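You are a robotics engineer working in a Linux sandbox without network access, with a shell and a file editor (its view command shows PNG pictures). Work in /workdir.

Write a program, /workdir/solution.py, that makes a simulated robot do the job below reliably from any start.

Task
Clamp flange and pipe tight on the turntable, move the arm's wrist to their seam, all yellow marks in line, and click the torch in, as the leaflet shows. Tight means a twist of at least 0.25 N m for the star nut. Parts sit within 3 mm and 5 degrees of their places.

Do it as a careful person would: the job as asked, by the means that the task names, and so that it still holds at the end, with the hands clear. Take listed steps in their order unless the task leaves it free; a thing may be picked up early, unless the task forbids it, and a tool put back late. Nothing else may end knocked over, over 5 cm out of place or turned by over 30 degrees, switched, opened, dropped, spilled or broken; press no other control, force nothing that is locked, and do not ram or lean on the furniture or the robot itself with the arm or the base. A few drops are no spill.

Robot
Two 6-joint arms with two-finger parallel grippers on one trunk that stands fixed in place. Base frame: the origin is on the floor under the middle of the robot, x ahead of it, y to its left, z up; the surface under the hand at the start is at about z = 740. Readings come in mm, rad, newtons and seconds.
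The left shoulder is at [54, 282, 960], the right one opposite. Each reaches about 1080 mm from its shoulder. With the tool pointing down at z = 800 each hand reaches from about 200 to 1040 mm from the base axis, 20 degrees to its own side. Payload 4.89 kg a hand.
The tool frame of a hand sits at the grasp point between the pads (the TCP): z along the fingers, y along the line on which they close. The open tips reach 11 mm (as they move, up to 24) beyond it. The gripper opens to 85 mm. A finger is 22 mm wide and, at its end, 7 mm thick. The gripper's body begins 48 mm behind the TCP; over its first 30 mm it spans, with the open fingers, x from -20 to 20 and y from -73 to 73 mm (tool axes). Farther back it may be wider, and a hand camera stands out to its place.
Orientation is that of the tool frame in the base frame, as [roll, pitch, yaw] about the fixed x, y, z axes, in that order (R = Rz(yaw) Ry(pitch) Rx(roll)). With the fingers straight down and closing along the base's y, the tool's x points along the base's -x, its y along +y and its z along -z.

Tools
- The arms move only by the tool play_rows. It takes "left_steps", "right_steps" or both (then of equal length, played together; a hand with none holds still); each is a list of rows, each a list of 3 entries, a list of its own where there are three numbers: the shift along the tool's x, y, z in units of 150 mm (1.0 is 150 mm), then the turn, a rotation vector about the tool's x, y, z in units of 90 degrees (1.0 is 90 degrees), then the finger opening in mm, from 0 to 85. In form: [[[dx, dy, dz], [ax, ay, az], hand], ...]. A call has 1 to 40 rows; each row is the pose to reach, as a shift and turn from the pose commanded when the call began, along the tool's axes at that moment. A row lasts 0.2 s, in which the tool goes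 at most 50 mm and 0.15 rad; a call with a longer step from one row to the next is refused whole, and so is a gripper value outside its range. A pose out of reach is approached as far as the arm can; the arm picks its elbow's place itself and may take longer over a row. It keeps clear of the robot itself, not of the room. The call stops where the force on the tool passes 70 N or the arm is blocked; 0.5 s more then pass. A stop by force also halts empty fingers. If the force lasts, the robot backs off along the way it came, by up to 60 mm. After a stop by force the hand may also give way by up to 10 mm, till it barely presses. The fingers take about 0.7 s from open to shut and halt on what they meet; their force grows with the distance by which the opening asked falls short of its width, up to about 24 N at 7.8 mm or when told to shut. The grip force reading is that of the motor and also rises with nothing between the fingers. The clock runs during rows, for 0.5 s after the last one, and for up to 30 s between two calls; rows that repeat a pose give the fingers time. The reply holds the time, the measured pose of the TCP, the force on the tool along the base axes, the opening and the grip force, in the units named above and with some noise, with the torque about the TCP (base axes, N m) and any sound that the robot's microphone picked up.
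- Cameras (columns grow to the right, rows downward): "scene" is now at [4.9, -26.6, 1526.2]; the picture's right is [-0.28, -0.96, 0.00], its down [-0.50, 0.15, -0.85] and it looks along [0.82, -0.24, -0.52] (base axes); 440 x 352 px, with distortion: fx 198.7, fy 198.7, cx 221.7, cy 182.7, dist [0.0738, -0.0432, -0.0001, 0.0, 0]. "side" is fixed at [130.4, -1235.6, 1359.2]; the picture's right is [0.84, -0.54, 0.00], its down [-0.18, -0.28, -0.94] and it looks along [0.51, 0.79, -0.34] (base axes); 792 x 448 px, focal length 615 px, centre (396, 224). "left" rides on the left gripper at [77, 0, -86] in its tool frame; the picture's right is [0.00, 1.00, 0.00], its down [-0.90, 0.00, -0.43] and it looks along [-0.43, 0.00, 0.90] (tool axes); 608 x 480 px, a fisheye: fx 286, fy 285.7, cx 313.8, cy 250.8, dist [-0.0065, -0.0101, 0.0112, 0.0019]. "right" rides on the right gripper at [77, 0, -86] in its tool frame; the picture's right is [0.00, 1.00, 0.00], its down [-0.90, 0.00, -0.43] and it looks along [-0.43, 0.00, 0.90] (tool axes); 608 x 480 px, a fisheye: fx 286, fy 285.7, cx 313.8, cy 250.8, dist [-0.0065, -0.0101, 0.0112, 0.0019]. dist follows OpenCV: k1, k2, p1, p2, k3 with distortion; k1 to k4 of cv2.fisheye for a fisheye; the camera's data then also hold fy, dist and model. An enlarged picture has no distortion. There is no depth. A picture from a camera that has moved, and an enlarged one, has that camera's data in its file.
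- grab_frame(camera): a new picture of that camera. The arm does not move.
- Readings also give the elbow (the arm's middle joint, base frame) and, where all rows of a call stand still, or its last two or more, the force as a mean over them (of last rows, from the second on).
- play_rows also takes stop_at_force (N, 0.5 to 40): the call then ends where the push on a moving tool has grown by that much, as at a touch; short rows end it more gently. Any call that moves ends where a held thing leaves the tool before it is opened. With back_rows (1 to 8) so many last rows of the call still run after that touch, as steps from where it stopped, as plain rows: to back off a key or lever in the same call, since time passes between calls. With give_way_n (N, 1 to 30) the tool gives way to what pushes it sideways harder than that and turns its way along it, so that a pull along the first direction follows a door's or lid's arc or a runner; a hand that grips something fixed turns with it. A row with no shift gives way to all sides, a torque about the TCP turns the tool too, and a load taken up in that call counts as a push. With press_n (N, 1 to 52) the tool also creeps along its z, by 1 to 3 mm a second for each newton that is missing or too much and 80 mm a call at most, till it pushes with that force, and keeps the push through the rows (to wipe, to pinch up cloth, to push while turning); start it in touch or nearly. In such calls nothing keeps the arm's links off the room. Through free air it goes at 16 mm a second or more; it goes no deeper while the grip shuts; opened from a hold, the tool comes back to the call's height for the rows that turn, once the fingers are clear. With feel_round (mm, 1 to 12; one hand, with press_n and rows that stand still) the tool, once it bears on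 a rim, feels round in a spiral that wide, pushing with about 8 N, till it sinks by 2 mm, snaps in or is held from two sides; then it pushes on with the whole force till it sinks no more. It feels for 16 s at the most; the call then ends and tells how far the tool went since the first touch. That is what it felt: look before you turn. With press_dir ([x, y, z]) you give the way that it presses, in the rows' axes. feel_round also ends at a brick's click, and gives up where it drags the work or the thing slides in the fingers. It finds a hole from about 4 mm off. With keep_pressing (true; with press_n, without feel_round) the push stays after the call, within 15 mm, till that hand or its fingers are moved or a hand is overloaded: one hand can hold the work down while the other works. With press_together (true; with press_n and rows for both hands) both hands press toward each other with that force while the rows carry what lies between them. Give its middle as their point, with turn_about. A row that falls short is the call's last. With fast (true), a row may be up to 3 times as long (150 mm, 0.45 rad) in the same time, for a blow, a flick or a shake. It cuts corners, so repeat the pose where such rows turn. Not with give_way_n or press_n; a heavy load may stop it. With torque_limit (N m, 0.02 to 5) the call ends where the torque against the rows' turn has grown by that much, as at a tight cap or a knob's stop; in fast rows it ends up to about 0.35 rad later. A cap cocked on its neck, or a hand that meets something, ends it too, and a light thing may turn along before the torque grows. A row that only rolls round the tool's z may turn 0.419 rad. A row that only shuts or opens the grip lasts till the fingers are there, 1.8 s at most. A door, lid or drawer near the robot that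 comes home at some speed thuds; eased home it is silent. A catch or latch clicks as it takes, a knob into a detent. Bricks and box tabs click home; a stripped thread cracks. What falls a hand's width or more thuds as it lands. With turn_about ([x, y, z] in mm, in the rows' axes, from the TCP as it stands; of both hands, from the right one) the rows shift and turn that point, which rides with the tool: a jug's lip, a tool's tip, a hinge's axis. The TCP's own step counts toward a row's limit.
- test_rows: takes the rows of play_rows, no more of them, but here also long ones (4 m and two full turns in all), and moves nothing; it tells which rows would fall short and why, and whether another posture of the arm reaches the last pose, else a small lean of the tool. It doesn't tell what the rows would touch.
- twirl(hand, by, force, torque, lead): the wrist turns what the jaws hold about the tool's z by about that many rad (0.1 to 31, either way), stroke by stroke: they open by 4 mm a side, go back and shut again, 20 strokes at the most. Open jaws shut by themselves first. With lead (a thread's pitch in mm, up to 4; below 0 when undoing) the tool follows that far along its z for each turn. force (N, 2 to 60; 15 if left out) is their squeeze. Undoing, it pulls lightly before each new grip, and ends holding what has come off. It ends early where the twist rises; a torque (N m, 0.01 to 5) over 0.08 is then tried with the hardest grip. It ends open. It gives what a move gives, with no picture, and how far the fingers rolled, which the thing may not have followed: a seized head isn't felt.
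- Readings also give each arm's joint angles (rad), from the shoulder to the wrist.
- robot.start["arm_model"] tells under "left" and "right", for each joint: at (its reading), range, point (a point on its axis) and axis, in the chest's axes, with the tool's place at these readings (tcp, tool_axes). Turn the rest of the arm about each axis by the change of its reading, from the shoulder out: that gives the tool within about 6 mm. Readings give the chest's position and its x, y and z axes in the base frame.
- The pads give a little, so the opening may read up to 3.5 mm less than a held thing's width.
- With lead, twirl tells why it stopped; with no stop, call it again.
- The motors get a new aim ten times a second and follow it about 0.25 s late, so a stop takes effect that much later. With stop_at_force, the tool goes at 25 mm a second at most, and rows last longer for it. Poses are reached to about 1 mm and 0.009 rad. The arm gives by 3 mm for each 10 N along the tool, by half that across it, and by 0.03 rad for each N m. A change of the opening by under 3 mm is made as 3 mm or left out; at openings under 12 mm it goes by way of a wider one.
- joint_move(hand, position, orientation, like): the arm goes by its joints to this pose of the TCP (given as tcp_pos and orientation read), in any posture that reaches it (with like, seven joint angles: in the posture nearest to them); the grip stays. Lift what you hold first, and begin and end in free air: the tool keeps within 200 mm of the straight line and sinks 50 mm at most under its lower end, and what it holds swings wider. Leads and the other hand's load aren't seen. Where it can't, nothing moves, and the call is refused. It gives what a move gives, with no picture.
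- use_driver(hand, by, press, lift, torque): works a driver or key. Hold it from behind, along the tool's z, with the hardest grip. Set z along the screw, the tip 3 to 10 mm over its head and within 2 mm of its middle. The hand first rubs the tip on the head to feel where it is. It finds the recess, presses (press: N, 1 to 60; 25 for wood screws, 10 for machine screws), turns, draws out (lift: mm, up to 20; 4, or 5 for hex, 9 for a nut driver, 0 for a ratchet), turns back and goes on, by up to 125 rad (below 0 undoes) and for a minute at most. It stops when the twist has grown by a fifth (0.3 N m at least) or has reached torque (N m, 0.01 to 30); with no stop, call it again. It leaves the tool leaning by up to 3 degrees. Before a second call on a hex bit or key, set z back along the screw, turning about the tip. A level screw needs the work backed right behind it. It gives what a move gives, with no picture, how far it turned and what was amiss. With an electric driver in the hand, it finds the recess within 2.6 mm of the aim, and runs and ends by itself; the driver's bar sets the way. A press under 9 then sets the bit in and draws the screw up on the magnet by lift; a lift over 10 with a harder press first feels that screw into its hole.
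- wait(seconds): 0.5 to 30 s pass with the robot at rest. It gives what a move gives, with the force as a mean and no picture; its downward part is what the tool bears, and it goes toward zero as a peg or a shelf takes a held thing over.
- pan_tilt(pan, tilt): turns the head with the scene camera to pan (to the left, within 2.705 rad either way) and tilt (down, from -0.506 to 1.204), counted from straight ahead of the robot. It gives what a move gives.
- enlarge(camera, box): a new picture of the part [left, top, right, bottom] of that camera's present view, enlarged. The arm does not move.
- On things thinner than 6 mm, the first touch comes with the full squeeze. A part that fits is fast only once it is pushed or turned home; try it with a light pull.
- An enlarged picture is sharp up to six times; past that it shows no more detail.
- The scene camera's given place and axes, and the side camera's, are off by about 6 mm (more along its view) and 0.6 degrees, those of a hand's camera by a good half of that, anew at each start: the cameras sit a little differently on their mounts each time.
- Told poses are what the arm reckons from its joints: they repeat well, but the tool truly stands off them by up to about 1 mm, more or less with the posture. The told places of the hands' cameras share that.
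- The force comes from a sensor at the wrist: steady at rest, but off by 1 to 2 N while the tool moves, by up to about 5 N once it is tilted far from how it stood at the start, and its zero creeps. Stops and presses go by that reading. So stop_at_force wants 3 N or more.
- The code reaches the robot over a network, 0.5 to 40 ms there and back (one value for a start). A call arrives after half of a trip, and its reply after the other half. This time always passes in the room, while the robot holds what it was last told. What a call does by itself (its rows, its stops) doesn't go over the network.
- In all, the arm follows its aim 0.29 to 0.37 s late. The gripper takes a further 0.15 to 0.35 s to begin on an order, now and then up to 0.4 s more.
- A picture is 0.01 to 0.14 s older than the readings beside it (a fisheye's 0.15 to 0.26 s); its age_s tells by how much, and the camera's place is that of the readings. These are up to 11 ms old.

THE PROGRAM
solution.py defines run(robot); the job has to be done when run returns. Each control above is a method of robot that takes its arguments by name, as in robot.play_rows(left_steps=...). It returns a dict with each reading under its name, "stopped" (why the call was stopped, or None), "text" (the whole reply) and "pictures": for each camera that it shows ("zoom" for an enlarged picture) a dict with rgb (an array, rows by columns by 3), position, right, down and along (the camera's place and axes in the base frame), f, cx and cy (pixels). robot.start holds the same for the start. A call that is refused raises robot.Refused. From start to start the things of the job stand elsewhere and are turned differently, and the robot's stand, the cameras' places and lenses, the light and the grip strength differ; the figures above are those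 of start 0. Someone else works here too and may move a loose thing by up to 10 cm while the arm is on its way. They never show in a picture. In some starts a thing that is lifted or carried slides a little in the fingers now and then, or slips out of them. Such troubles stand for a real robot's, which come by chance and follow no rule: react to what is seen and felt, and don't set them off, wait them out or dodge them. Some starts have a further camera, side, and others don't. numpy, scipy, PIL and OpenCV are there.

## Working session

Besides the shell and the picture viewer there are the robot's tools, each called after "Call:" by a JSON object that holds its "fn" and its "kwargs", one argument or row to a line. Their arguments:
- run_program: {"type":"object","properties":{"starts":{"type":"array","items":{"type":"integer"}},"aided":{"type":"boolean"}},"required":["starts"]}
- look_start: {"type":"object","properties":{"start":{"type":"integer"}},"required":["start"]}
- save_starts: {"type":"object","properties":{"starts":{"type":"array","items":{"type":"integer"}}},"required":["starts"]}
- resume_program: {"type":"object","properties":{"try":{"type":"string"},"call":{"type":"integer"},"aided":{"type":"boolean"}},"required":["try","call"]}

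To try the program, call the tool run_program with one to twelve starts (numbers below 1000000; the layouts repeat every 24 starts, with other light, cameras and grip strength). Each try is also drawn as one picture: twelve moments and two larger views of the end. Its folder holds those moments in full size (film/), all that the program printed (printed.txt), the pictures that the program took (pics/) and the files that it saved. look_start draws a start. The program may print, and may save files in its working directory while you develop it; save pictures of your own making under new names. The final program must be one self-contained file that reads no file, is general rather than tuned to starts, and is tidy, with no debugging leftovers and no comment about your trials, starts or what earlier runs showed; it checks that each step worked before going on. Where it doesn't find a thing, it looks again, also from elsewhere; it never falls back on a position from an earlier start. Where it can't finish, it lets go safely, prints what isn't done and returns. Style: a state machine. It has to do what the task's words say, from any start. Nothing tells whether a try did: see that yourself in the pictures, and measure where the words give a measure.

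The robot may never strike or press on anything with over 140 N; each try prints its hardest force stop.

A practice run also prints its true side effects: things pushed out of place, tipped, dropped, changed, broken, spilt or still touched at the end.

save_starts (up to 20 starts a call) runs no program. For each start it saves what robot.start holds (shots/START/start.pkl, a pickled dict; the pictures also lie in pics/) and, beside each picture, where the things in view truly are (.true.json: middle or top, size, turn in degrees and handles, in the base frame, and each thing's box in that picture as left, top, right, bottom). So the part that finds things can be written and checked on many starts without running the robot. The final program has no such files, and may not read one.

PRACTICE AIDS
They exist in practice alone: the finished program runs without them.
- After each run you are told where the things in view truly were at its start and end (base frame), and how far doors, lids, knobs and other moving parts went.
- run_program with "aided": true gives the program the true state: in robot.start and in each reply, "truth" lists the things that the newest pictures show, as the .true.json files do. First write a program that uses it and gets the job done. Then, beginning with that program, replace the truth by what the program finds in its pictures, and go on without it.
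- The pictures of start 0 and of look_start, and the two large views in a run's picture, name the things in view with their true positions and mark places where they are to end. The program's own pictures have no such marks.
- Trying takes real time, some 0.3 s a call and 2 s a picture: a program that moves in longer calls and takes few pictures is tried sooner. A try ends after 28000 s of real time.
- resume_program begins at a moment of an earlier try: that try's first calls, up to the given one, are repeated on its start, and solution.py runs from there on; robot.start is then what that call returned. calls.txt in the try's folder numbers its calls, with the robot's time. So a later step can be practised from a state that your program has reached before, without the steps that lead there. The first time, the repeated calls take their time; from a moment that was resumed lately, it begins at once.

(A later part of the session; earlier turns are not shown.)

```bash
        spot = on_bench(expected.at(thing.cue * Z), spot[2] - BENCH)
        sightings = []
        for tilt in thing.rests:
            pose = rough_pose(view, thing, spot, [tilt], blockers)[1]
            spread = [3, 3, 2, 3, 3, 6] if tilt % 180 else [3, 3, 0.1, 0.1, 0.1, 6]
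            x = fit([view], lambda x, _: thing.body(nudged(pose, x)), spread, widths_for(view, pose.p, 4), blockers)
            pose = nudged(pose, x)
            sightings.append((view.quality(thing.body(pose), blockers) * in_sight(view, thing, pose, blockers), pose))
        quality, pose = max(sightings, key=lambda s: s[0] + 0.08 * (s is sightings[0]))
        note("identify", thing.name, [round(s[0], 2) for s in sightings], pose.p, pose.z)
        if quality > SURE:
            self.loose[thing] = pose
        return quality > SURE

    def height_on_stud(self, view, part):
        """How far above its seat the part sits on the stud, or None if it isn't there."""
        seat, blockers = self.seat(part), self.visible(without=part)
        guesses = [seat.turned(yaw * Z, seat.p).shifted(rise * Z) for rise in np.arange(0, part.guide - part.seat + 5, 4)
                   for yaw in (range(0, 60, 10) if part is NUT else [0])]
        pose, shift, _ = match(view, guesses, part.body, lattice(2, 1, [Z]), 1, blockers)
        pose = pose.shifted(shift)
        x = fit([view], lambda x, _: part.body(nudged(pose, x)), [0.6, 0.6, 2, 1, 1, 6],
                widths_for(view, pose.p, 2.5), blockers)
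        pose = nudged(pose, x)
        quality = view.quality(part.body(pose), blockers)
        note("on stud", part.name, round(quality, 2), pose.p - seat.p, pose.z)
        return pose.p[2] - seat.p[2] if quality > SURE - 0.1 else None

    def read_joints(self, view):
        """Notes how the teaching arm's joints stand. True if the arm is seen to stand so."""
        blockers = self.rig.fixed() + self.stack() + self.clutter()
        for reach, pitch in ((6, 2), (48, 3)):
            rig = self.rig
            for joint in JOINTS * 2:
                guesses = [rig.bent(joint, rig.angles[joint.index] + bend) for bend in range(-reach, reach + 1, pitch)]
                rig = match(view, guesses, self.arm, np.zeros((1, 3)), 2, blockers)[0]
            x = fit([view], lambda x, _: self.arm(rig.changed(x[3:], bends=x[:3])), [3, 3, 3, 0.3, 0.3, 0.3],
                    widths_for(view, rig.socket.p, 4), blockers)
            support = view.support(self.arm(rig.changed(x[3:], bends=x[:3])), blockers)
            note("joints", rig.angles + x[:3], x[3:], round(support, 2))
            if support > 0.5:
                self.rig = rig.changed(bends=x[:3])
                return True
        return False

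    def measure_load(self, view, load, mate):
        """Notes how the load sits in the fingers; gives how far off its mate seems in the same view."""
        thing, tool = load.thing, view.tool
        guesses = [(tool @ load.pose).turned(angle * tool.y, tool.at(10 * Z)) for angle in range(-24, 25, 3)]
        if thing is NUT:
            guesses = [pose.turned(yaw * pose.z, pose.p) for pose in guesses for yaw in range(0, 60, 10)]
        pose, shift, _ = match(view, guesses, thing.body, lattice(12, 1, (tool.x, tool.z)), 1)
        pose = pose.shifted(shift)
        x = fit([view], lambda x, _: thing.body(nudged(pose, x, tool.R)) + [(s, p.shifted(x[6:])) for s, p in mate],
                [6, 1, 6, 1, 4, 1, 0.5, 0.5, 0.3], widths_for(view, pose.p, 2.5))
        pose = nudged(pose, x, tool.R)
        quality = view.quality(thing.body(pose))
        note("load", thing.name, round(quality, 2), "moved", (tool.inverse() @ pose).p - load.pose.p,
             tool.R.T @ swing((tool @ load.pose).z, pose.z), "mate", x[6:])
        if quality > SURE - 0.15:
            load.pose = tool.inverse() @ pose
        return x[6:]


E
cat > src/f_planning.py <<'E'
# ---------------------------------------------------------------------------- planning

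HOVER = 60.0            # how far above a grasp the hand stops to look
PAD_DEPTH = 14.0        # how far the finger tips go past the middle of what they grip
ABOVE_STUD = 18.0
TORCH_OUT = 130.0       # how far out of its seat the torch is lined up


@dataclass
class Grasp:
    hand: Hand
    pose: Pose              # of the tool
    load: Load
    opening: int            # of the fingers on their way in and out


def gripping(frame, slant, along, width, depth=PAD_DEPTH):
    """The tool's pose for a grip across the frame's z axis, slanted against it about the frame's y."""
    R = frame.R @ turn(Y, -slant) @ DOWN
    return Pose(frame.at(along * Z) + (depth - tip_reach(width)) * R[:, 2], R)


def tilt_of(thing, pose):
    """The one of its rests in which the thing is."""
    return min(thing.rests, key=lambda tilt: abs(tilt - angle_between(pose.z, Z)))


def about_axis(pose, bearing):
    return pose @ Pose(R=turn(Z, bearing))


class Planner:
    """Chooses grasps, places and routes that the arms reach and that keep clear of the scene."""

    def __init__(self, scene, right, left):
        self.scene, self.right, self.left = scene, right, left

    def obstacles(self, without=None):
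        return self.scene.visible(without) + placed([BENCH_TOP, *BENCH_BACK], self.scene.rig.base)

    @staticmethod
    def room(hand, pose, opening, obstacles, load=None):
        """How far the arm stays from the obstacles at that pose; minus infinity if it can't take it."""
        links = hand.links(pose)
        if links is None:
            return -np.inf
        room = min(clearance(pose.at(hand_cloud(opening)), obstacles),
                   clearance(links, obstacles, LINK_RADIUS + 30) - LINK_RADIUS)
        return min(room, clearance((pose @ load.pose).at(load.thing.points), obstacles)) if load else room

    def room_on_floor(self, hand, pose, opening, without):
        """Like room, for a pose at which the finger tips may come close to the bench or the plate."""
        obstacles = self.obstacles(without)
        floors = [item for item in obstacles if item[0] in (BENCH_TOP, PLATE)]
        others = [item for item in obstacles if item[0] not in (BENCH_TOP, PLATE)]
        if self.room(hand, pose, round(without.width), floors) < 0.5:
            return -np.inf
        return min(self.room(hand, pose.shifted(rise * Z), opening, others) for rise in (0, HOVER / 2, HOVER))

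    # routes

    def route(self, hand, goal, without=None):
        """The poses by which the hand gets to the goal."""
        obstacles, opening = self.obstacles(without), round(max(hand.opening, hand.grip))

        def room(pose):
            return self.room(hand, pose, opening, obstacles, hand.load)

        def raised(pose, height):
            pose = pose.shifted(max(BENCH + height - pose.p[2], 0) * Z)
            back = unit((hand.shoulder - pose.p) * [1, 1, 0])
            ways = (hand.rolled(pose.p + k * back, pose.z, np.clip(hand.roll(pose), 1 - MOST_ROLL, MOST_ROLL - 1))
                    for k in range(0, 300, 20))
            return next((way for way in ways if hand.links(way) is not None), pose)

        start, routes = hand.aim, [[goal]]
        for height in (110, 170, 240, 300, 360, 420):
            up, down = raised(start, height), raised(goal, height)
            middle = hand.between(up, down, length(down.p - up.p) / 1.9 + 1, 360)[0]
            front = middle.shifted((self.scene.rig.base.p[0] - 320 - middle.p[0]) * X)
            routes += [[up, goal], [down, goal], [up, down, goal], [up, front, down, goal]]
        routes.sort(key=lambda way: sum(30 + length(b.p - a.p) for a, b in zip([start] + way, way)))
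        for margin in (22, 12):
            for way in routes:
                poses = (pose for a, b in zip([start] + way, way) for pose in hand.between(a, b, 20))
                if all(room(pose) > self.margin_at(pose, margin, [(start, room), (goal, room)]) for pose in poses):
                    return way
        raise Mishap(f"there is no free way for the {hand.side} hand")

    @staticmethod
    def margin_at(pose, margin, ends):
        """The margin, less close to an end of the route that has less."""
        for end, room in ends:
            if length(pose.p - end.p) < 45:
                margin = min(margin, room(end) - 1)
        return margin

    # grasps

    def grasps(self, hand, thing, pose, grips):
        """The grasps by which the hand can take the thing where it is, the easiest first."""
        tilt = tilt_of(thing, pose)
        if tilt % 180:
            level = unit(np.cross(Z, pose.z))
            pose = Pose(pose.p, np.array([np.cross(level, pose.z), level, pose.z]).T)
        floor = pose.at(thing.points)[:, 2].min()
        options = []
        for rank, (slant, along) in enumerate(grips):
            for bearing in (0, 180) if tilt % 180 else range(0, 360, 15):
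                frame = about_axis(pose, bearing)
                tool = gripping(frame, slant, along, thing.width)
                if tool.z[2] > -0.4:
                    continue
                depth = min(PAD_DEPTH, (frame.at(along * Z)[2] - floor - 2 - 11 * abs(tool.x[2])) / -tool.z[2])
                if abs(slant) < 70 and thing is not TORCH:
                    depth = min(depth, (along - 2 - 11 * abs(np.sin(np.radians(slant)))) / np.cos(np.radians(slant)))
                tool = gripping(frame, slant, along, thing.width, depth)
                if depth > 2 and hand.links(tool) is not None:
                    cost = 25 * rank + 0.2 * abs(hand.roll(tool)) + 0.1 * angle_of(hand.aim.R.T @ tool.R)
                    options.append((cost, tool, Load(thing, tool.inverse() @ frame)))
        options.sort(key=lambda option: option[0])
        for spare, margin in ((22, 14), (22, 7), (14, 4)):
            opening = min(round(thing.width + spare), 85)
            for _, tool, load in options:
                if self.room_on_floor(hand, tool, opening, thing) > margin:
                    yield Grasp(hand, tool, load, opening)

    def final_grasp(self, thing, pose):
        """A grasp in which the right hand can fit the thing, or None."""
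        if tilt_of(thing, pose) != thing.rests[0]:
            return None
        grasps = itertools.islice(self.grasps(self.right, thing, pose, thing.grips), 40)
        return next((grasp for grasp in grasps if self.delivery(grasp.load)), None)

    def transfer(self, thing):
        """A grasp, and a place to set the thing down at, that bring it closer to being fitted."""
        pose = self.scene.loose[thing]
        now = tilt_of(thing, pose)
        for tilt in (tilt for tilt in thing.rests if tilt <= now):
            if now == 0:
                grips = [*thing.grips, (0, thing.grips[0][1]), (25, thing.grips[0][1]), (38, thing.grips[0][1])]
            else:
                slants = sorted(range(0, 181, 15), key=lambda slant: max(abs(slant - now), abs(slant - tilt)))
                grips = [(sign * slant, thing.waist) for slant in slants[:5] for sign in (1, -1)]
            for hand in (self.right, self.left):
                for grasp in itertools.islice(self.grasps(hand, thing, pose, grips), 6):
                    if place := self.placement(hand, grasp.load, tilt, pose.p):
                        return grasp, place
        raise Mishap(f"neither hand can take the {thing.name} where it is")

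    def placement(self, hand, load, tilt, near):
        """The tool's pose at which the load rests at that tilt on a free spot of the bench, or None."""
        thing, base = load.thing, self.scene.rig.base
        obstacles = [item for item in self.obstacles(thing) if item[0] is not BENCH_TOP]
        spots = [base.at([x, y, 0]) for x in range(-280, 0, 35) for y in range(-330, 560, 35)]
        spots = [spot for spot in spots if 500 < length((spot - self.right.shoulder)[:2]) < 880]
        spots.sort(key=lambda spot: length(spot - near))
        for margin in (42, 25):
            for spot in spots:
                if clearance(spot[None] + 10 * Z, obstacles, 200) < margin + thing.width / 2:
                    continue
                options = []
                for yaw, flip in itertools.product(range(0, 360, 30), (0, 180) if tilt % 180 else (0,)):
                    pose = thing.resting(spot, tilt, yaw)
                    pose = about_axis(pose.shifted((spot - pose.at(thing.middle)) * [1, 1, 0]), flip)
                    tool = pose @ load.pose.inverse()
                    if tool.z[2] < -0.35 and hand.links(tool) is not None:
                        options.append((abs(hand.roll(tool)), pose, tool))
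                for _, pose, tool in sorted(options, key=lambda option: option[0]):
                    if (self.rests_freely(thing, pose, obstacles, margin)
                            and self.room_on_floor(hand, tool, round(min(thing.width + 18, 85)), thing) > 12
                            and (tilt != thing.rests[0] or self.final_grasp(thing, pose))):
                        return tool
        return None

    def rests_freely(self, thing, pose, obstacles, margin):
        points = pose.at(thing.points)
        inside = BENCH_TOP.low[:2] + 35 < self.scene.rig.base.local(points)[:, :2]
        return inside.all() and clearance(points, obstacles, margin) >= margin

    def delivery(self, load):
        """The tool's pose at which the load is seated, and how far short of it the hand has to stop."""
        thing, hand = load.thing, self.right
        seat = self.scene.seat(thing)
        out = TORCH_OUT if thing is TORCH else STUD_TOP + ABOVE_STUD - thing.seat
        near = [TURNTABLE, SOCKET] + [shape for part in self.scene.fitted for shape in part.shapes]
        obstacles = [item for item in self.obstacles(thing) if item[0] not in near]
        tools = [about_axis(seat, bearing) @ load.pose.inverse() for bearing in range(0, 360, 10)]
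        if thing is TORCH:
            tools.sort(key=lambda tool: angle_between(tool.z, self.scene.rig.base.R @ [0.75, -0.3, -0.6]))
        else:
            tools.sort(key=lambda tool: abs(hand.roll(tool)))
        stud_top = self.scene.rig.stud.at(ring(5, STUD_TOP, 8)[0])
        opening = round(min(thing.width + 16, 85))
        for tool in tools[:20]:
            if all(self.room(hand, tool.shifted(k * out * seat.z), opening, obstacles) > 8 for k in (0, 0.3, 0.6, 1)):
                rises = np.arange(out, -0.5, -1)
                blocked = [rise for rise in rises if clearance(
                    stud_top, placed(fingers(round(thing.width)), tool.shifted(rise * seat.z))) < 2.5]
                short = blocked[0] + 1 if blocked else 0
                if thing is TORCH or short < max(thing.guide - thing.seat - 8, 1):
                    return tool, short
        return None

    def knob_path(self, joint):
        """The tool's pose as a function of the joint's angle, for a grasp that suits the whole turn."""
        rig, hand = self.scene.rig, self.right
        angles = np.linspace(rig.angles[joint.index], joint.goal, 7)
        rigs = [rig.bent(joint, angle) for angle in angles]
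        others = rig.fixed() + self.scene.stack() + self.scene.clutter()
        options = []
        for slant, bearing in itertools.product(range(-120, 121, 10), range(0, 360, 15)):
            grip = gripping(Pose(R=turn(Z, bearing)), slant, joint.grip, joint.width)
            tools = [bent.knobs[joint.index] @ grip for bent in rigs[::3]]
            if all(tool.z[2] < -0.55 for tool in tools):
                cost = sum(angle_between(tool.z, -Z) + 0.1 * abs(hand.roll(tool)) for tool in tools)
                options.append((cost, grip))
        for _, grip in sorted(options, key=lambda option: option[0]):
            tools = [bent.knobs[joint.index] @ grip for bent in rigs]
            poses = list(zip(rigs, tools)) + [(rigs[k], tools[k].shifted(-HOVER * tools[k].z)) for k in (0, -1)]
            rolls = [hand.roll(tool) for tool in tools]
            if np.abs(np.diff(rolls)).max() < 90 and all(
                    self.room(hand, tool, joint.width + 22,
                              others + [item for item in self.scene.arm(bent) if item[0] is not joint.knob]) > 5
                    and hand.links(tool.shifted(6 * unit(tool.p - hand.shoulder))) is not None for bent, tool in poses):
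                return lambda angle: rig.bent(joint, angle).knobs[joint.index] @ grip
        raise Mishap(f"the {joint.name}'s knob is out of reach")


E
cat > src/g_job.py <<'E'
# ---------------------------------------------------------------------------- the job

NUT_TORQUE = 0.4        # N m
THREAD_PITCH = 1.5
JOINT_SLACK = 1.5       # how far from its mark a joint may be seen to stand
MOST_ATTEMPTS = 12      # at any one step


class Job:
    """The state machine. Each state is a method that returns the next one, or None at the end."""

    def __init__(self, robot):
        self.robot = robot
        self.right, self.left = Hand(robot, "right"), Hand(robot, "left")
        self.scene = self.planner = None
        self.step = None            # the thing or joint that is being worked on
        self.grasp = self.place = None
        self.attempts = collections.Counter()
        self.tight = self.snapped = False

    def run(self):
        state = self.survey
        while state:
            note("==", state.__name__, self.step and self.step.name)
            try:
                state = state()
            except (Mishap, self.robot.Refused) as mishap:
                note("!! mishap", mishap)
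                self.attempts[self.step] += 1
                state = None if state == self.finish else self.finish if state == self.recover else self.recover
        if undone := self.undone():
            print("Not done:", ", ".join(step.name for step in undone))

    def undone(self):
        """The leaflet's steps that are still to do, in their order."""
        steps = [*PARTS, WRIST, FOREARM, UPPER_ARM, TORCH]
        if not self.scene:
            return steps
        return [step for step in steps if not (abs(self.scene.rig.angles[step.index] - step.goal) < JOINT_SLACK
                                               if step in JOINTS else step in self.scene.fitted)]

    # helpers

    def park(self, hand):
        goal = hand.leaning(on_bench([500, -450 * hand.inward], 380), 0)
        if length(hand.aim.p - goal.p) > 20:
            hand.travel(*(self.planner.route(hand, goal, self.carried(hand)) if self.planner else [goal]))

    @staticmethod
    def carried(hand):
        return hand.load.thing if hand.load else None

    def go(self, hand, goal, grip=None):
        """Takes the hand to the goal by a free route, with the other hand out of the way."""
        self.park(self.left if hand is self.right else self.right)
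        hand.grip = hand.grip if grip is None else grip
        hand.travel(*self.planner.route(hand, goal, self.carried(hand)), step=30 if hand.load else 45)

    def lookout(self, hand, x, y, height=390, lean=20):
        """A pose from which the hand's camera overlooks the bench ahead of that point of the rig."""
        return Pose(on_bench(self.scene.rig.base.at([x, y, 0]), height), turn(Y, -lean) @ DOWN)

    def overlook(self, hand, pose):
        self.go(hand, pose, grip=85)
        view = hand.look()
        if not hand.mount.any():
            hand.white = view.white = wood_colour(view)
            calibrate(hand, [view], self.scene.rig, rig_doubt=0.1)
        return view

    def shut_on(self, hand, width, name):
        hand.set_fingers(0)
        if abs(hand.opening - width) > 5:
            raise Mishap(f"the fingers didn't close on the {name}")

    # states

    def survey(self):
        """Finds the rig, and from three more views of it its exact place and the camera's."""
        hand = self.right
        self.park(self.left)
        for y in (-420, -150, -620, 50):
            hand.travel(hand.leaning(on_bench([650, y], 400), 20), grip=85)
            view = hand.look()
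            hand.white = view.white = wood_colour(view)
            if rig := find_rig(view):
                break
        else:
            return self.finish
        self.scene = Scene(rig)
        self.planner = Planner(self.scene, self.right, self.left)
        self.scene.search(hand, view, STAND)
        views, above = [view], hand.leaning(rig.stud.at(Z * 270), 20)
        for roll in (-60, 0, 60):
            self.go(hand, hand.rolled(rig.stud.at(110 * Z) - 170 * above.z, above.z, roll))
            views += [hand.look(), hand.look_at(rig.stud.at(100 * Z), 85)]
        rig = calibrate(hand, views[:1] + views[1::2], rig, rig_doubt=8)
        self.scene.rig = calibrate(hand, views, rig, rig_doubt=3)
        note("calibrated", hand.mount.round(2).tolist(), self.scene.rig.base.p.round(2).tolist(), self.scene.rig.base.x.round(4).tolist())
        return self.take_stock

    def take_stock(self):
        """Finds the leaflet and the parts."""
        for hand, y in ((self.right, 240), (self.left, 480)):
            view = self.overlook(hand, self.lookout(hand, -280, y))
            if not self.scene.leaflet:
                self.scene.find_leaflet(view)
            for part in PARTS:
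                if part not in self.scene.loose:
                    self.scene.search(hand, view, part)
            if self.scene.leaflet and all(part in self.scene.loose for part in PARTS):
                break
        return self.next_step

    def next_step(self):
        undone = self.undone()
        if not undone:
            return self.finish
        self.step = undone[0]
        self.attempts[self.step] += 1
        if self.attempts[self.step] > MOST_ATTEMPTS:
            return self.finish
        if self.step in JOINTS:
            return self.turn_joint
        return self.approach if self.step in self.scene.loose else self.find

    def find(self):
        """Looks for the thing from one place after another."""
        thing, right, left = self.step, self.right, self.left
        lookouts = [(right, -280, 240), (left, -280, 480), (right, -280, -120), (right, -170, 60), (right, -170, -260)]
        if thing is TORCH:
            lookouts = [lookouts[k] for k in (2, 4, 3, 0, 1)]
        for hand, x, y in lookouts:
            view = self.overlook(hand, self.lookout(hand, x, y))
            if thing is TORCH and STAND in self.scene.loose:
                self.scene.inspect(hand, STAND, self.scene.loose[STAND])
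            if self.scene.search(hand, view, thing, thorough=True):
                return self.approach
        self.attempts[thing] += 3
        return self.check_torch if thing is TORCH else self.check_part

    def approach(self):
        """Brings a hand over the thing and makes sure that it still lies there."""
        thing, looked = self.step, None
        for _ in range(5):
            self.grasp, self.place = self.planner.final_grasp(thing, self.scene.loose[thing]), None
            if not self.grasp:
                self.grasp, self.place = self.planner.transfer(thing)
            hand, hover = self.grasp.hand, self.grasp.pose.shifted(HOVER * Z)
            if looked is hand and length(hover.p - hand.aim.p) < 12 and angle_of(hover.R.T @ hand.aim.R) < 16:
                hand.travel(hover, grip=self.grasp.opening)
                return self.pick
            if not hand.mount.any():
                self.overlook(hand, self.lookout(hand, -280, 480))
            self.go(hand, hover, grip=self.grasp.opening)
            expected, looked = self.scene.loose.pop(thing), hand
            if not self.scene.inspect(hand, thing, expected) and not self.scene.search(hand, hand.look(), thing):
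                break
        return self.next_step

    def pick(self):
        grasp, thing = self.grasp, self.step
        hand = grasp.hand
        self.scene.loose.pop(thing)
        hand.move(grasp.pose, step=10, stop_at_force=6)
        if length(hand.pose.p - grasp.pose.p) > 4:
            raise Mishap(f"the fingers met something on their way to the {thing.name}")
        grasp.load.pose = hand.pose.inverse() @ grasp.pose @ grasp.load.pose
        self.shut_on(hand, thing.width, thing.name)
        hand.load = grasp.load
        hand.travel(hand.aim.shifted(HOVER * Z), step=20)
        return self.set_down if self.place else self.insert if thing is TORCH else self.thread

    def set_down(self):
        """Sets the thing down where the right hand can take it anew."""
        hand = self.grasp.hand
        load = hand.load
        self.go(hand, self.place.shifted(HOVER * Z))
        hand.travel(self.place.shifted(22 * Z), step=20)
        hand.move(self.place.shifted(-4 * Z), step=4, stop_at_force=4)
        self.scene.loose[load.thing] = (self.place @ load.pose).shifted((hand.pose.p - self.place.p) * [1, 1, 0])
        hand.set_fingers(min(load.thing.width + 18, 85))
        hand.travel(self.place.shifted(HOVER * Z), step=25)
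        return self.next_step

    def line_up(self, out, mate):
        """Holds the load that far out on the axis of its seat. Gives the seated pose and the shortfall."""
        hand = self.right
        thing, seat = hand.load.thing, self.scene.seat(hand.load.thing)
        for _ in range(4):
            if not (delivery := self.planner.delivery(hand.load)):
                raise Mishap(f"the {thing.name} can't be fitted in this grip")
            self.go(hand, delivery[0].shifted(out * seat.z))
            before = hand.load.pose
            middle = (hand.pose @ before).at([0, 0, thing.points[:, 2].min() / 2 + 5])
            offset = self.scene.measure_load(hand.look_at(middle, thing.radius * 0.7 + 26), hand.load, mate)
            if length(hand.load.pose.p - before.p) < 4 and angle_between(hand.load.pose.z, before.z) < 5:
                break
        held = hand.pose @ hand.load.pose
        tool = hand.pose.turned(swing(held.z, seat.z), held.p).shifted(seat.p + offset - held.p)
        hand.travel(tool.shifted(out * seat.z + 5 * Z), tool.shifted((out - 6) * seat.z), step=10)
        return tool, delivery[1]

    def thread(self):
        """Slides the part down the stud onto its seat."""
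        hand, part = self.right, self.step
        out = STUD_TOP + ABOVE_STUD - part.seat
        mate = placed([TURNTABLE], self.scene.rig.stud) + self.scene.stack()
        rest = STUD_TOP - 4.5 - part.seat if part is NUT else 0
        for attempt in range(4):
            seated, short = self.line_up(out, mate)
            bottom = seated.shifted((short or rest - 3) * Z)
            hand.move(bottom, step=5, stop_at_force=7)
            if attempt and hand.pose.p[2] - seated.p[2] > max(short, rest) + 3:
                hand.move(hand.aim, rest=2, press_n=10, feel_round=3, press_dir=(hand.aim.R.T @ -Z).tolist())
                hand.move(bottom.shifted((hand.aim.p - bottom.p) * [1, 1, 0]), step=5, stop_at_force=7)
            note("thread: above seat", round(hand.pose.p[2] - seated.p[2], 1), "short", short, "side", (hand.pose.p - seated.p)[:2])
            if hand.pose.p[2] - seated.p[2] < max(short, rest) + 3:
                if part is NUT:
                    return self.tighten
                hand.set_fingers(min(part.width + 16, 85))
                hand.travel(seated.shifted(out * Z), step=25)
                return self.check_part
            hand.travel(hand.aim.shifted((seated.p[2] + out - hand.aim.p[2]) * Z), step=15)
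        raise Mishap(f"the {part.name} doesn't go onto the stud")

    def tighten(self):
        hand = self.right
        hand.load = None
        for _ in range(4):
            hand.read(self.robot.twirl(hand=hand.side, by=25, force=20, torque=NUT_TORQUE, lead=THREAD_PITCH))
            hand.aim, hand.grip = hand.pose, round(hand.opening)
            if hand.reply["stopped"]:
                self.tight = True
                break
        hand.travel(hand.aim.shifted(45 * Z), step=25)
        return self.check_part

    def check_part(self):
        """Sees whether the part is on its seat."""
        hand, part, stud = self.right, self.step, self.scene.rig.stud
        if length(hand.aim.p - stud.at(200 * Z)) > 70:
            self.go(hand, hand.leaning(stud.at(215 * Z), 20), grip=85)
        rise = self.scene.height_on_stud(hand.look_at(stud.at((part.seat + 20) * Z), 60), part)
        if rise is not None and rise < 2.5 and (self.tight or part is not NUT):
            self.scene.fitted.append(part)
        return self.next_step

    def look_at_arm(self):
        hand, rig = self.right, self.scene.rig
        middle = (rig.socket.p + rig.fore.at(200 * Z)) / 2
        if not self.scene.read_joints(hand.look_at(middle, 110)):
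            for x, y in ((-260, 0), (-260, 160), (-260, -120)):
                if self.scene.read_joints(self.overlook(hand, self.lookout(hand, x, y, height=340, lean=25))):
                    return
            raise Mishap("the teaching arm isn't to be seen")

    def turn_joint(self):
        """Turns the joint by its knob until it clicks in at its mark."""
        hand, joint = self.right, self.step
        tool, start = self.planner.knob_path(joint), self.scene.rig.angles[joint.index]
        way = np.sign(joint.goal - start)
        self.go(hand, tool(start).shifted(-HOVER * tool(start).z), grip=joint.width + 22)
        if hand.move(tool(start), step=10, stop_at_force=8):
            raise Mishap(f"the fingers met something on their way to the {joint.name}'s knob")
        self.shut_on(hand, joint.width, "knob")
        if len(angles := np.arange(start, joint.goal - 5 * way, 3 * way)) > 1:
            hand.follow([tool(angle) for angle in angles[1:]], stop_at_force=30)
        for beyond in np.arange(4) + joint.lag:
            hand.move(tool(joint.goal + way * beyond), step=3, rest=1, stop_at_force=30)
            if hand.heard("click"):
                break
        self.scene.rig = self.scene.rig.bent(joint, joint.goal)
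        hand.move(tool(joint.goal), step=3)
        hand.set_fingers(joint.width + 22)
        hand.travel(tool(joint.goal).shifted(-HOVER * hand.aim.z), step=25)
        self.look_at_arm()
        return self.next_step

    def insert(self):
        """Slides the torch into the socket and pushes it home."""
        hand, axis = self.right, self.scene.rig.socket.z
        seated, _ = self.line_up(TORCH_OUT, placed([SOCKET], self.scene.rig.socket))
        hand.move(seated.shifted(4 * axis), step=5, stop_at_force=6)
        raise SystemExit

    def check_torch(self):
        return self.finish

    def recover(self):
        """Frees the hands after a mishap."""
        for hand in (self.right, self.left):
            if hand.load:
                return self.finish
            if hand.aim.p[2] < BENCH + 300:
                hand.set_fingers(max(hand.grip, min(hand.opening + 20, 85)))
                hand.move(hand.aim.shifted(-40 * hand.aim.z), step=15, stop_at_force=15)
        return self.next_step if self.scene else self.finish

    def finish(self):
        for hand in (self.right, self.left):
            self.park(hand)


def run(robot):
    Job(robot).run()
E
python - <<'E'
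f='/workdir/src/e_hand.py'; s=open(f).read()
s=s.replace('''        poses += [goals[-1]] * rest
        self.grip = self.grip if grip is None else grip
        while poses:
''','''        self.grip = self.grip if grip is None else grip
        return self.follow(poses + [goals[-1]] * rest, **options)

    def follow(self, poses, **options):
        """Plays one row for each pose. True if it was stopped."""
        while poses:
''')
open(f,'w').write(s)
f='/workdir/src/a_geometry.py'; s=open(f).read()
s=s.replace("import functools","import collections\nimport functools")
open(f,'w').write(s)
f='/workdir/dev/lib.py'; s=open(f).read()
s=s.replace("np.set_printoptions","note=print\nnp.set_printoptions",1)
open(f,'w').write(s)
E
cat > dev/fake.py <<'E'
# a kinematic stand-in for the robot, with the finders replaced by the truth: exercises planner and states
exec(open('/workdir/dev/lib.py').read())
import time
class Fake:
    class Refused(Exception): pass
    def __init__(s,n):
        s.start=pickle.load(open(f'/workdir/shots/{n}/start.pkl','rb')); s.r={k:v for k,v in s.start.items()}; s.t=0; s.text=''
    def pose(s,h): return Pose(s.r[h+'_tcp_pos'],Rotation.from_euler('xyz',s.r[h+'_orientation']).as_matrix())
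    def play_rows(s,**k):
        h='left' if 'left_steps' in k else 'right'; rows=k[h+'_steps']; P=s.pose(h); last=Pose(); assert len(rows)<=40
        for d,a,g in rows:
            q=Pose(np.array(d)*150,spin(np.array(a)*90)); assert length(q.p-last.p)<=50 and angle_of(q.R.T@last.R)<8.59,(length(q.p-last.p),angle_of(q.R.T@last.R)); 
            s.t+=max(.2,length(q.p-last.p)/25 if 'stop_at_force' in k else 0); last=q; assert 0<=g<=85
            if getattr(J,h).links(P@q) is None: print('   unreachable row',h,(P@q).p,getattr(J,h).roll(P@q))
        P=P@last; s.t+=.5; s.r[h+'_tcp_pos']=P.p; s.r[h+'_orientation']=Rotation.from_matrix(P.R).as_euler('xyz'); s.r[h+'_opening']=g if g else J.step.width
        s.r['text']='heard: click, snap'; s.r['stopped']=None; return dict(s.r)
    def twirl(s,**k): return dict(s.r,stopped='tight')
def main(n):
    global J,find_rig,calibrate,wood_colour,note
    th=truth(n); R=Fake(n); J=Job(R); TR={NAMES[k]:true_pose(t) for k,t in th.items() if k in NAMES}; rig=true_rig(th); TR[STAND]=rig.base@Pose([-50,-220,0]); log=[]
    class V: pass
    Hand.look=lambda *a:V(); Hand.look_at=lambda *a:V(); find_rig=lambda v:rig; wood_colour=lambda v:np.ones(3)
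    def calibrate(h,*a,**k): h.mount=np.ones(6); return rig
    def see(sc,hand,thing,exp=None):
        if exp is not None and thing is not STAND and length(exp.p-TR[thing].p)>20: TR[thing]=exp
        sc.loose[thing]=TR[thing]; return True
    Scene.inspect=see; Scene.search=lambda sc,h,v,t,thorough=False:see(sc,h,t)
    L={0:(1041,-17,2.7,19),1:(1062,87,-7,26),2:(1043,-81,0,22),3:(1031,-44,15.7,26),4:(1024,64,16.6,26),5:(1082,54,-10,23),6:(1092,12,6,18),7:(1071,87,4,24),8:(1065,79,8,24),9:(1036,-51,6,20),10:(1077,12,0,25),11:(1006,28,3,24)}.get(n,(rig.base.p[0]+130,rig.base.p[1]+360,0,20))
    Scene.find_leaflet=lambda sc,v:setattr(sc,'leaflet',Pose([L[0],L[1],740],turn(Z,L[2])@turn(Y,L[3]-90)))
    Scene.height_on_stud=lambda *a:0; Scene.read_joints=lambda *a:True; Scene.measure_load=lambda *a:np.zeros(3)
    def note(*a):
        if a[0]=='==':
            if a[1]=='pick': g=J.grasp; log.append(f"{a[2][:4]}:{g.hand.side[0]}{angle_between(g.pose.z,-Z):.0f}/{g.hand.roll(g.pose):.0f}/{g.opening}"+(f"->{J.place.p[:2].round()}" if J.place else ''))
        elif a[0].startswith('!!'): log.append(str(a[1]))
        elif a[0].startswith('thread') and a[3]: log.append(f'short{a[3]:.0f}')
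    if len(sys.argv)>2 and sys.argv[1]=='drop':
        rng=np.random.default_rng(n)
        for t in PARTS: TR[t]=t.resting(TR[t].p,t.rests[rng.integers(1,len(t.rests))],rng.uniform(0,360))
    t=time.time()
    try: J.run()
    except SystemExit: log.append('OK')
    print(n,f'sim {R.t:.0f} cpu {time.time()-t:.0f}',' '.join(log))
for n in sys.argv[1:]:
    if n.isdigit(): main(int(n))
E
export OMP_NUM_THREADS=1 OPENBLAS_NUM_THREADS=1; timeout 500 python dev/fake.py 0 8 2>&1 | tail -30
```

```text
(no output)
```

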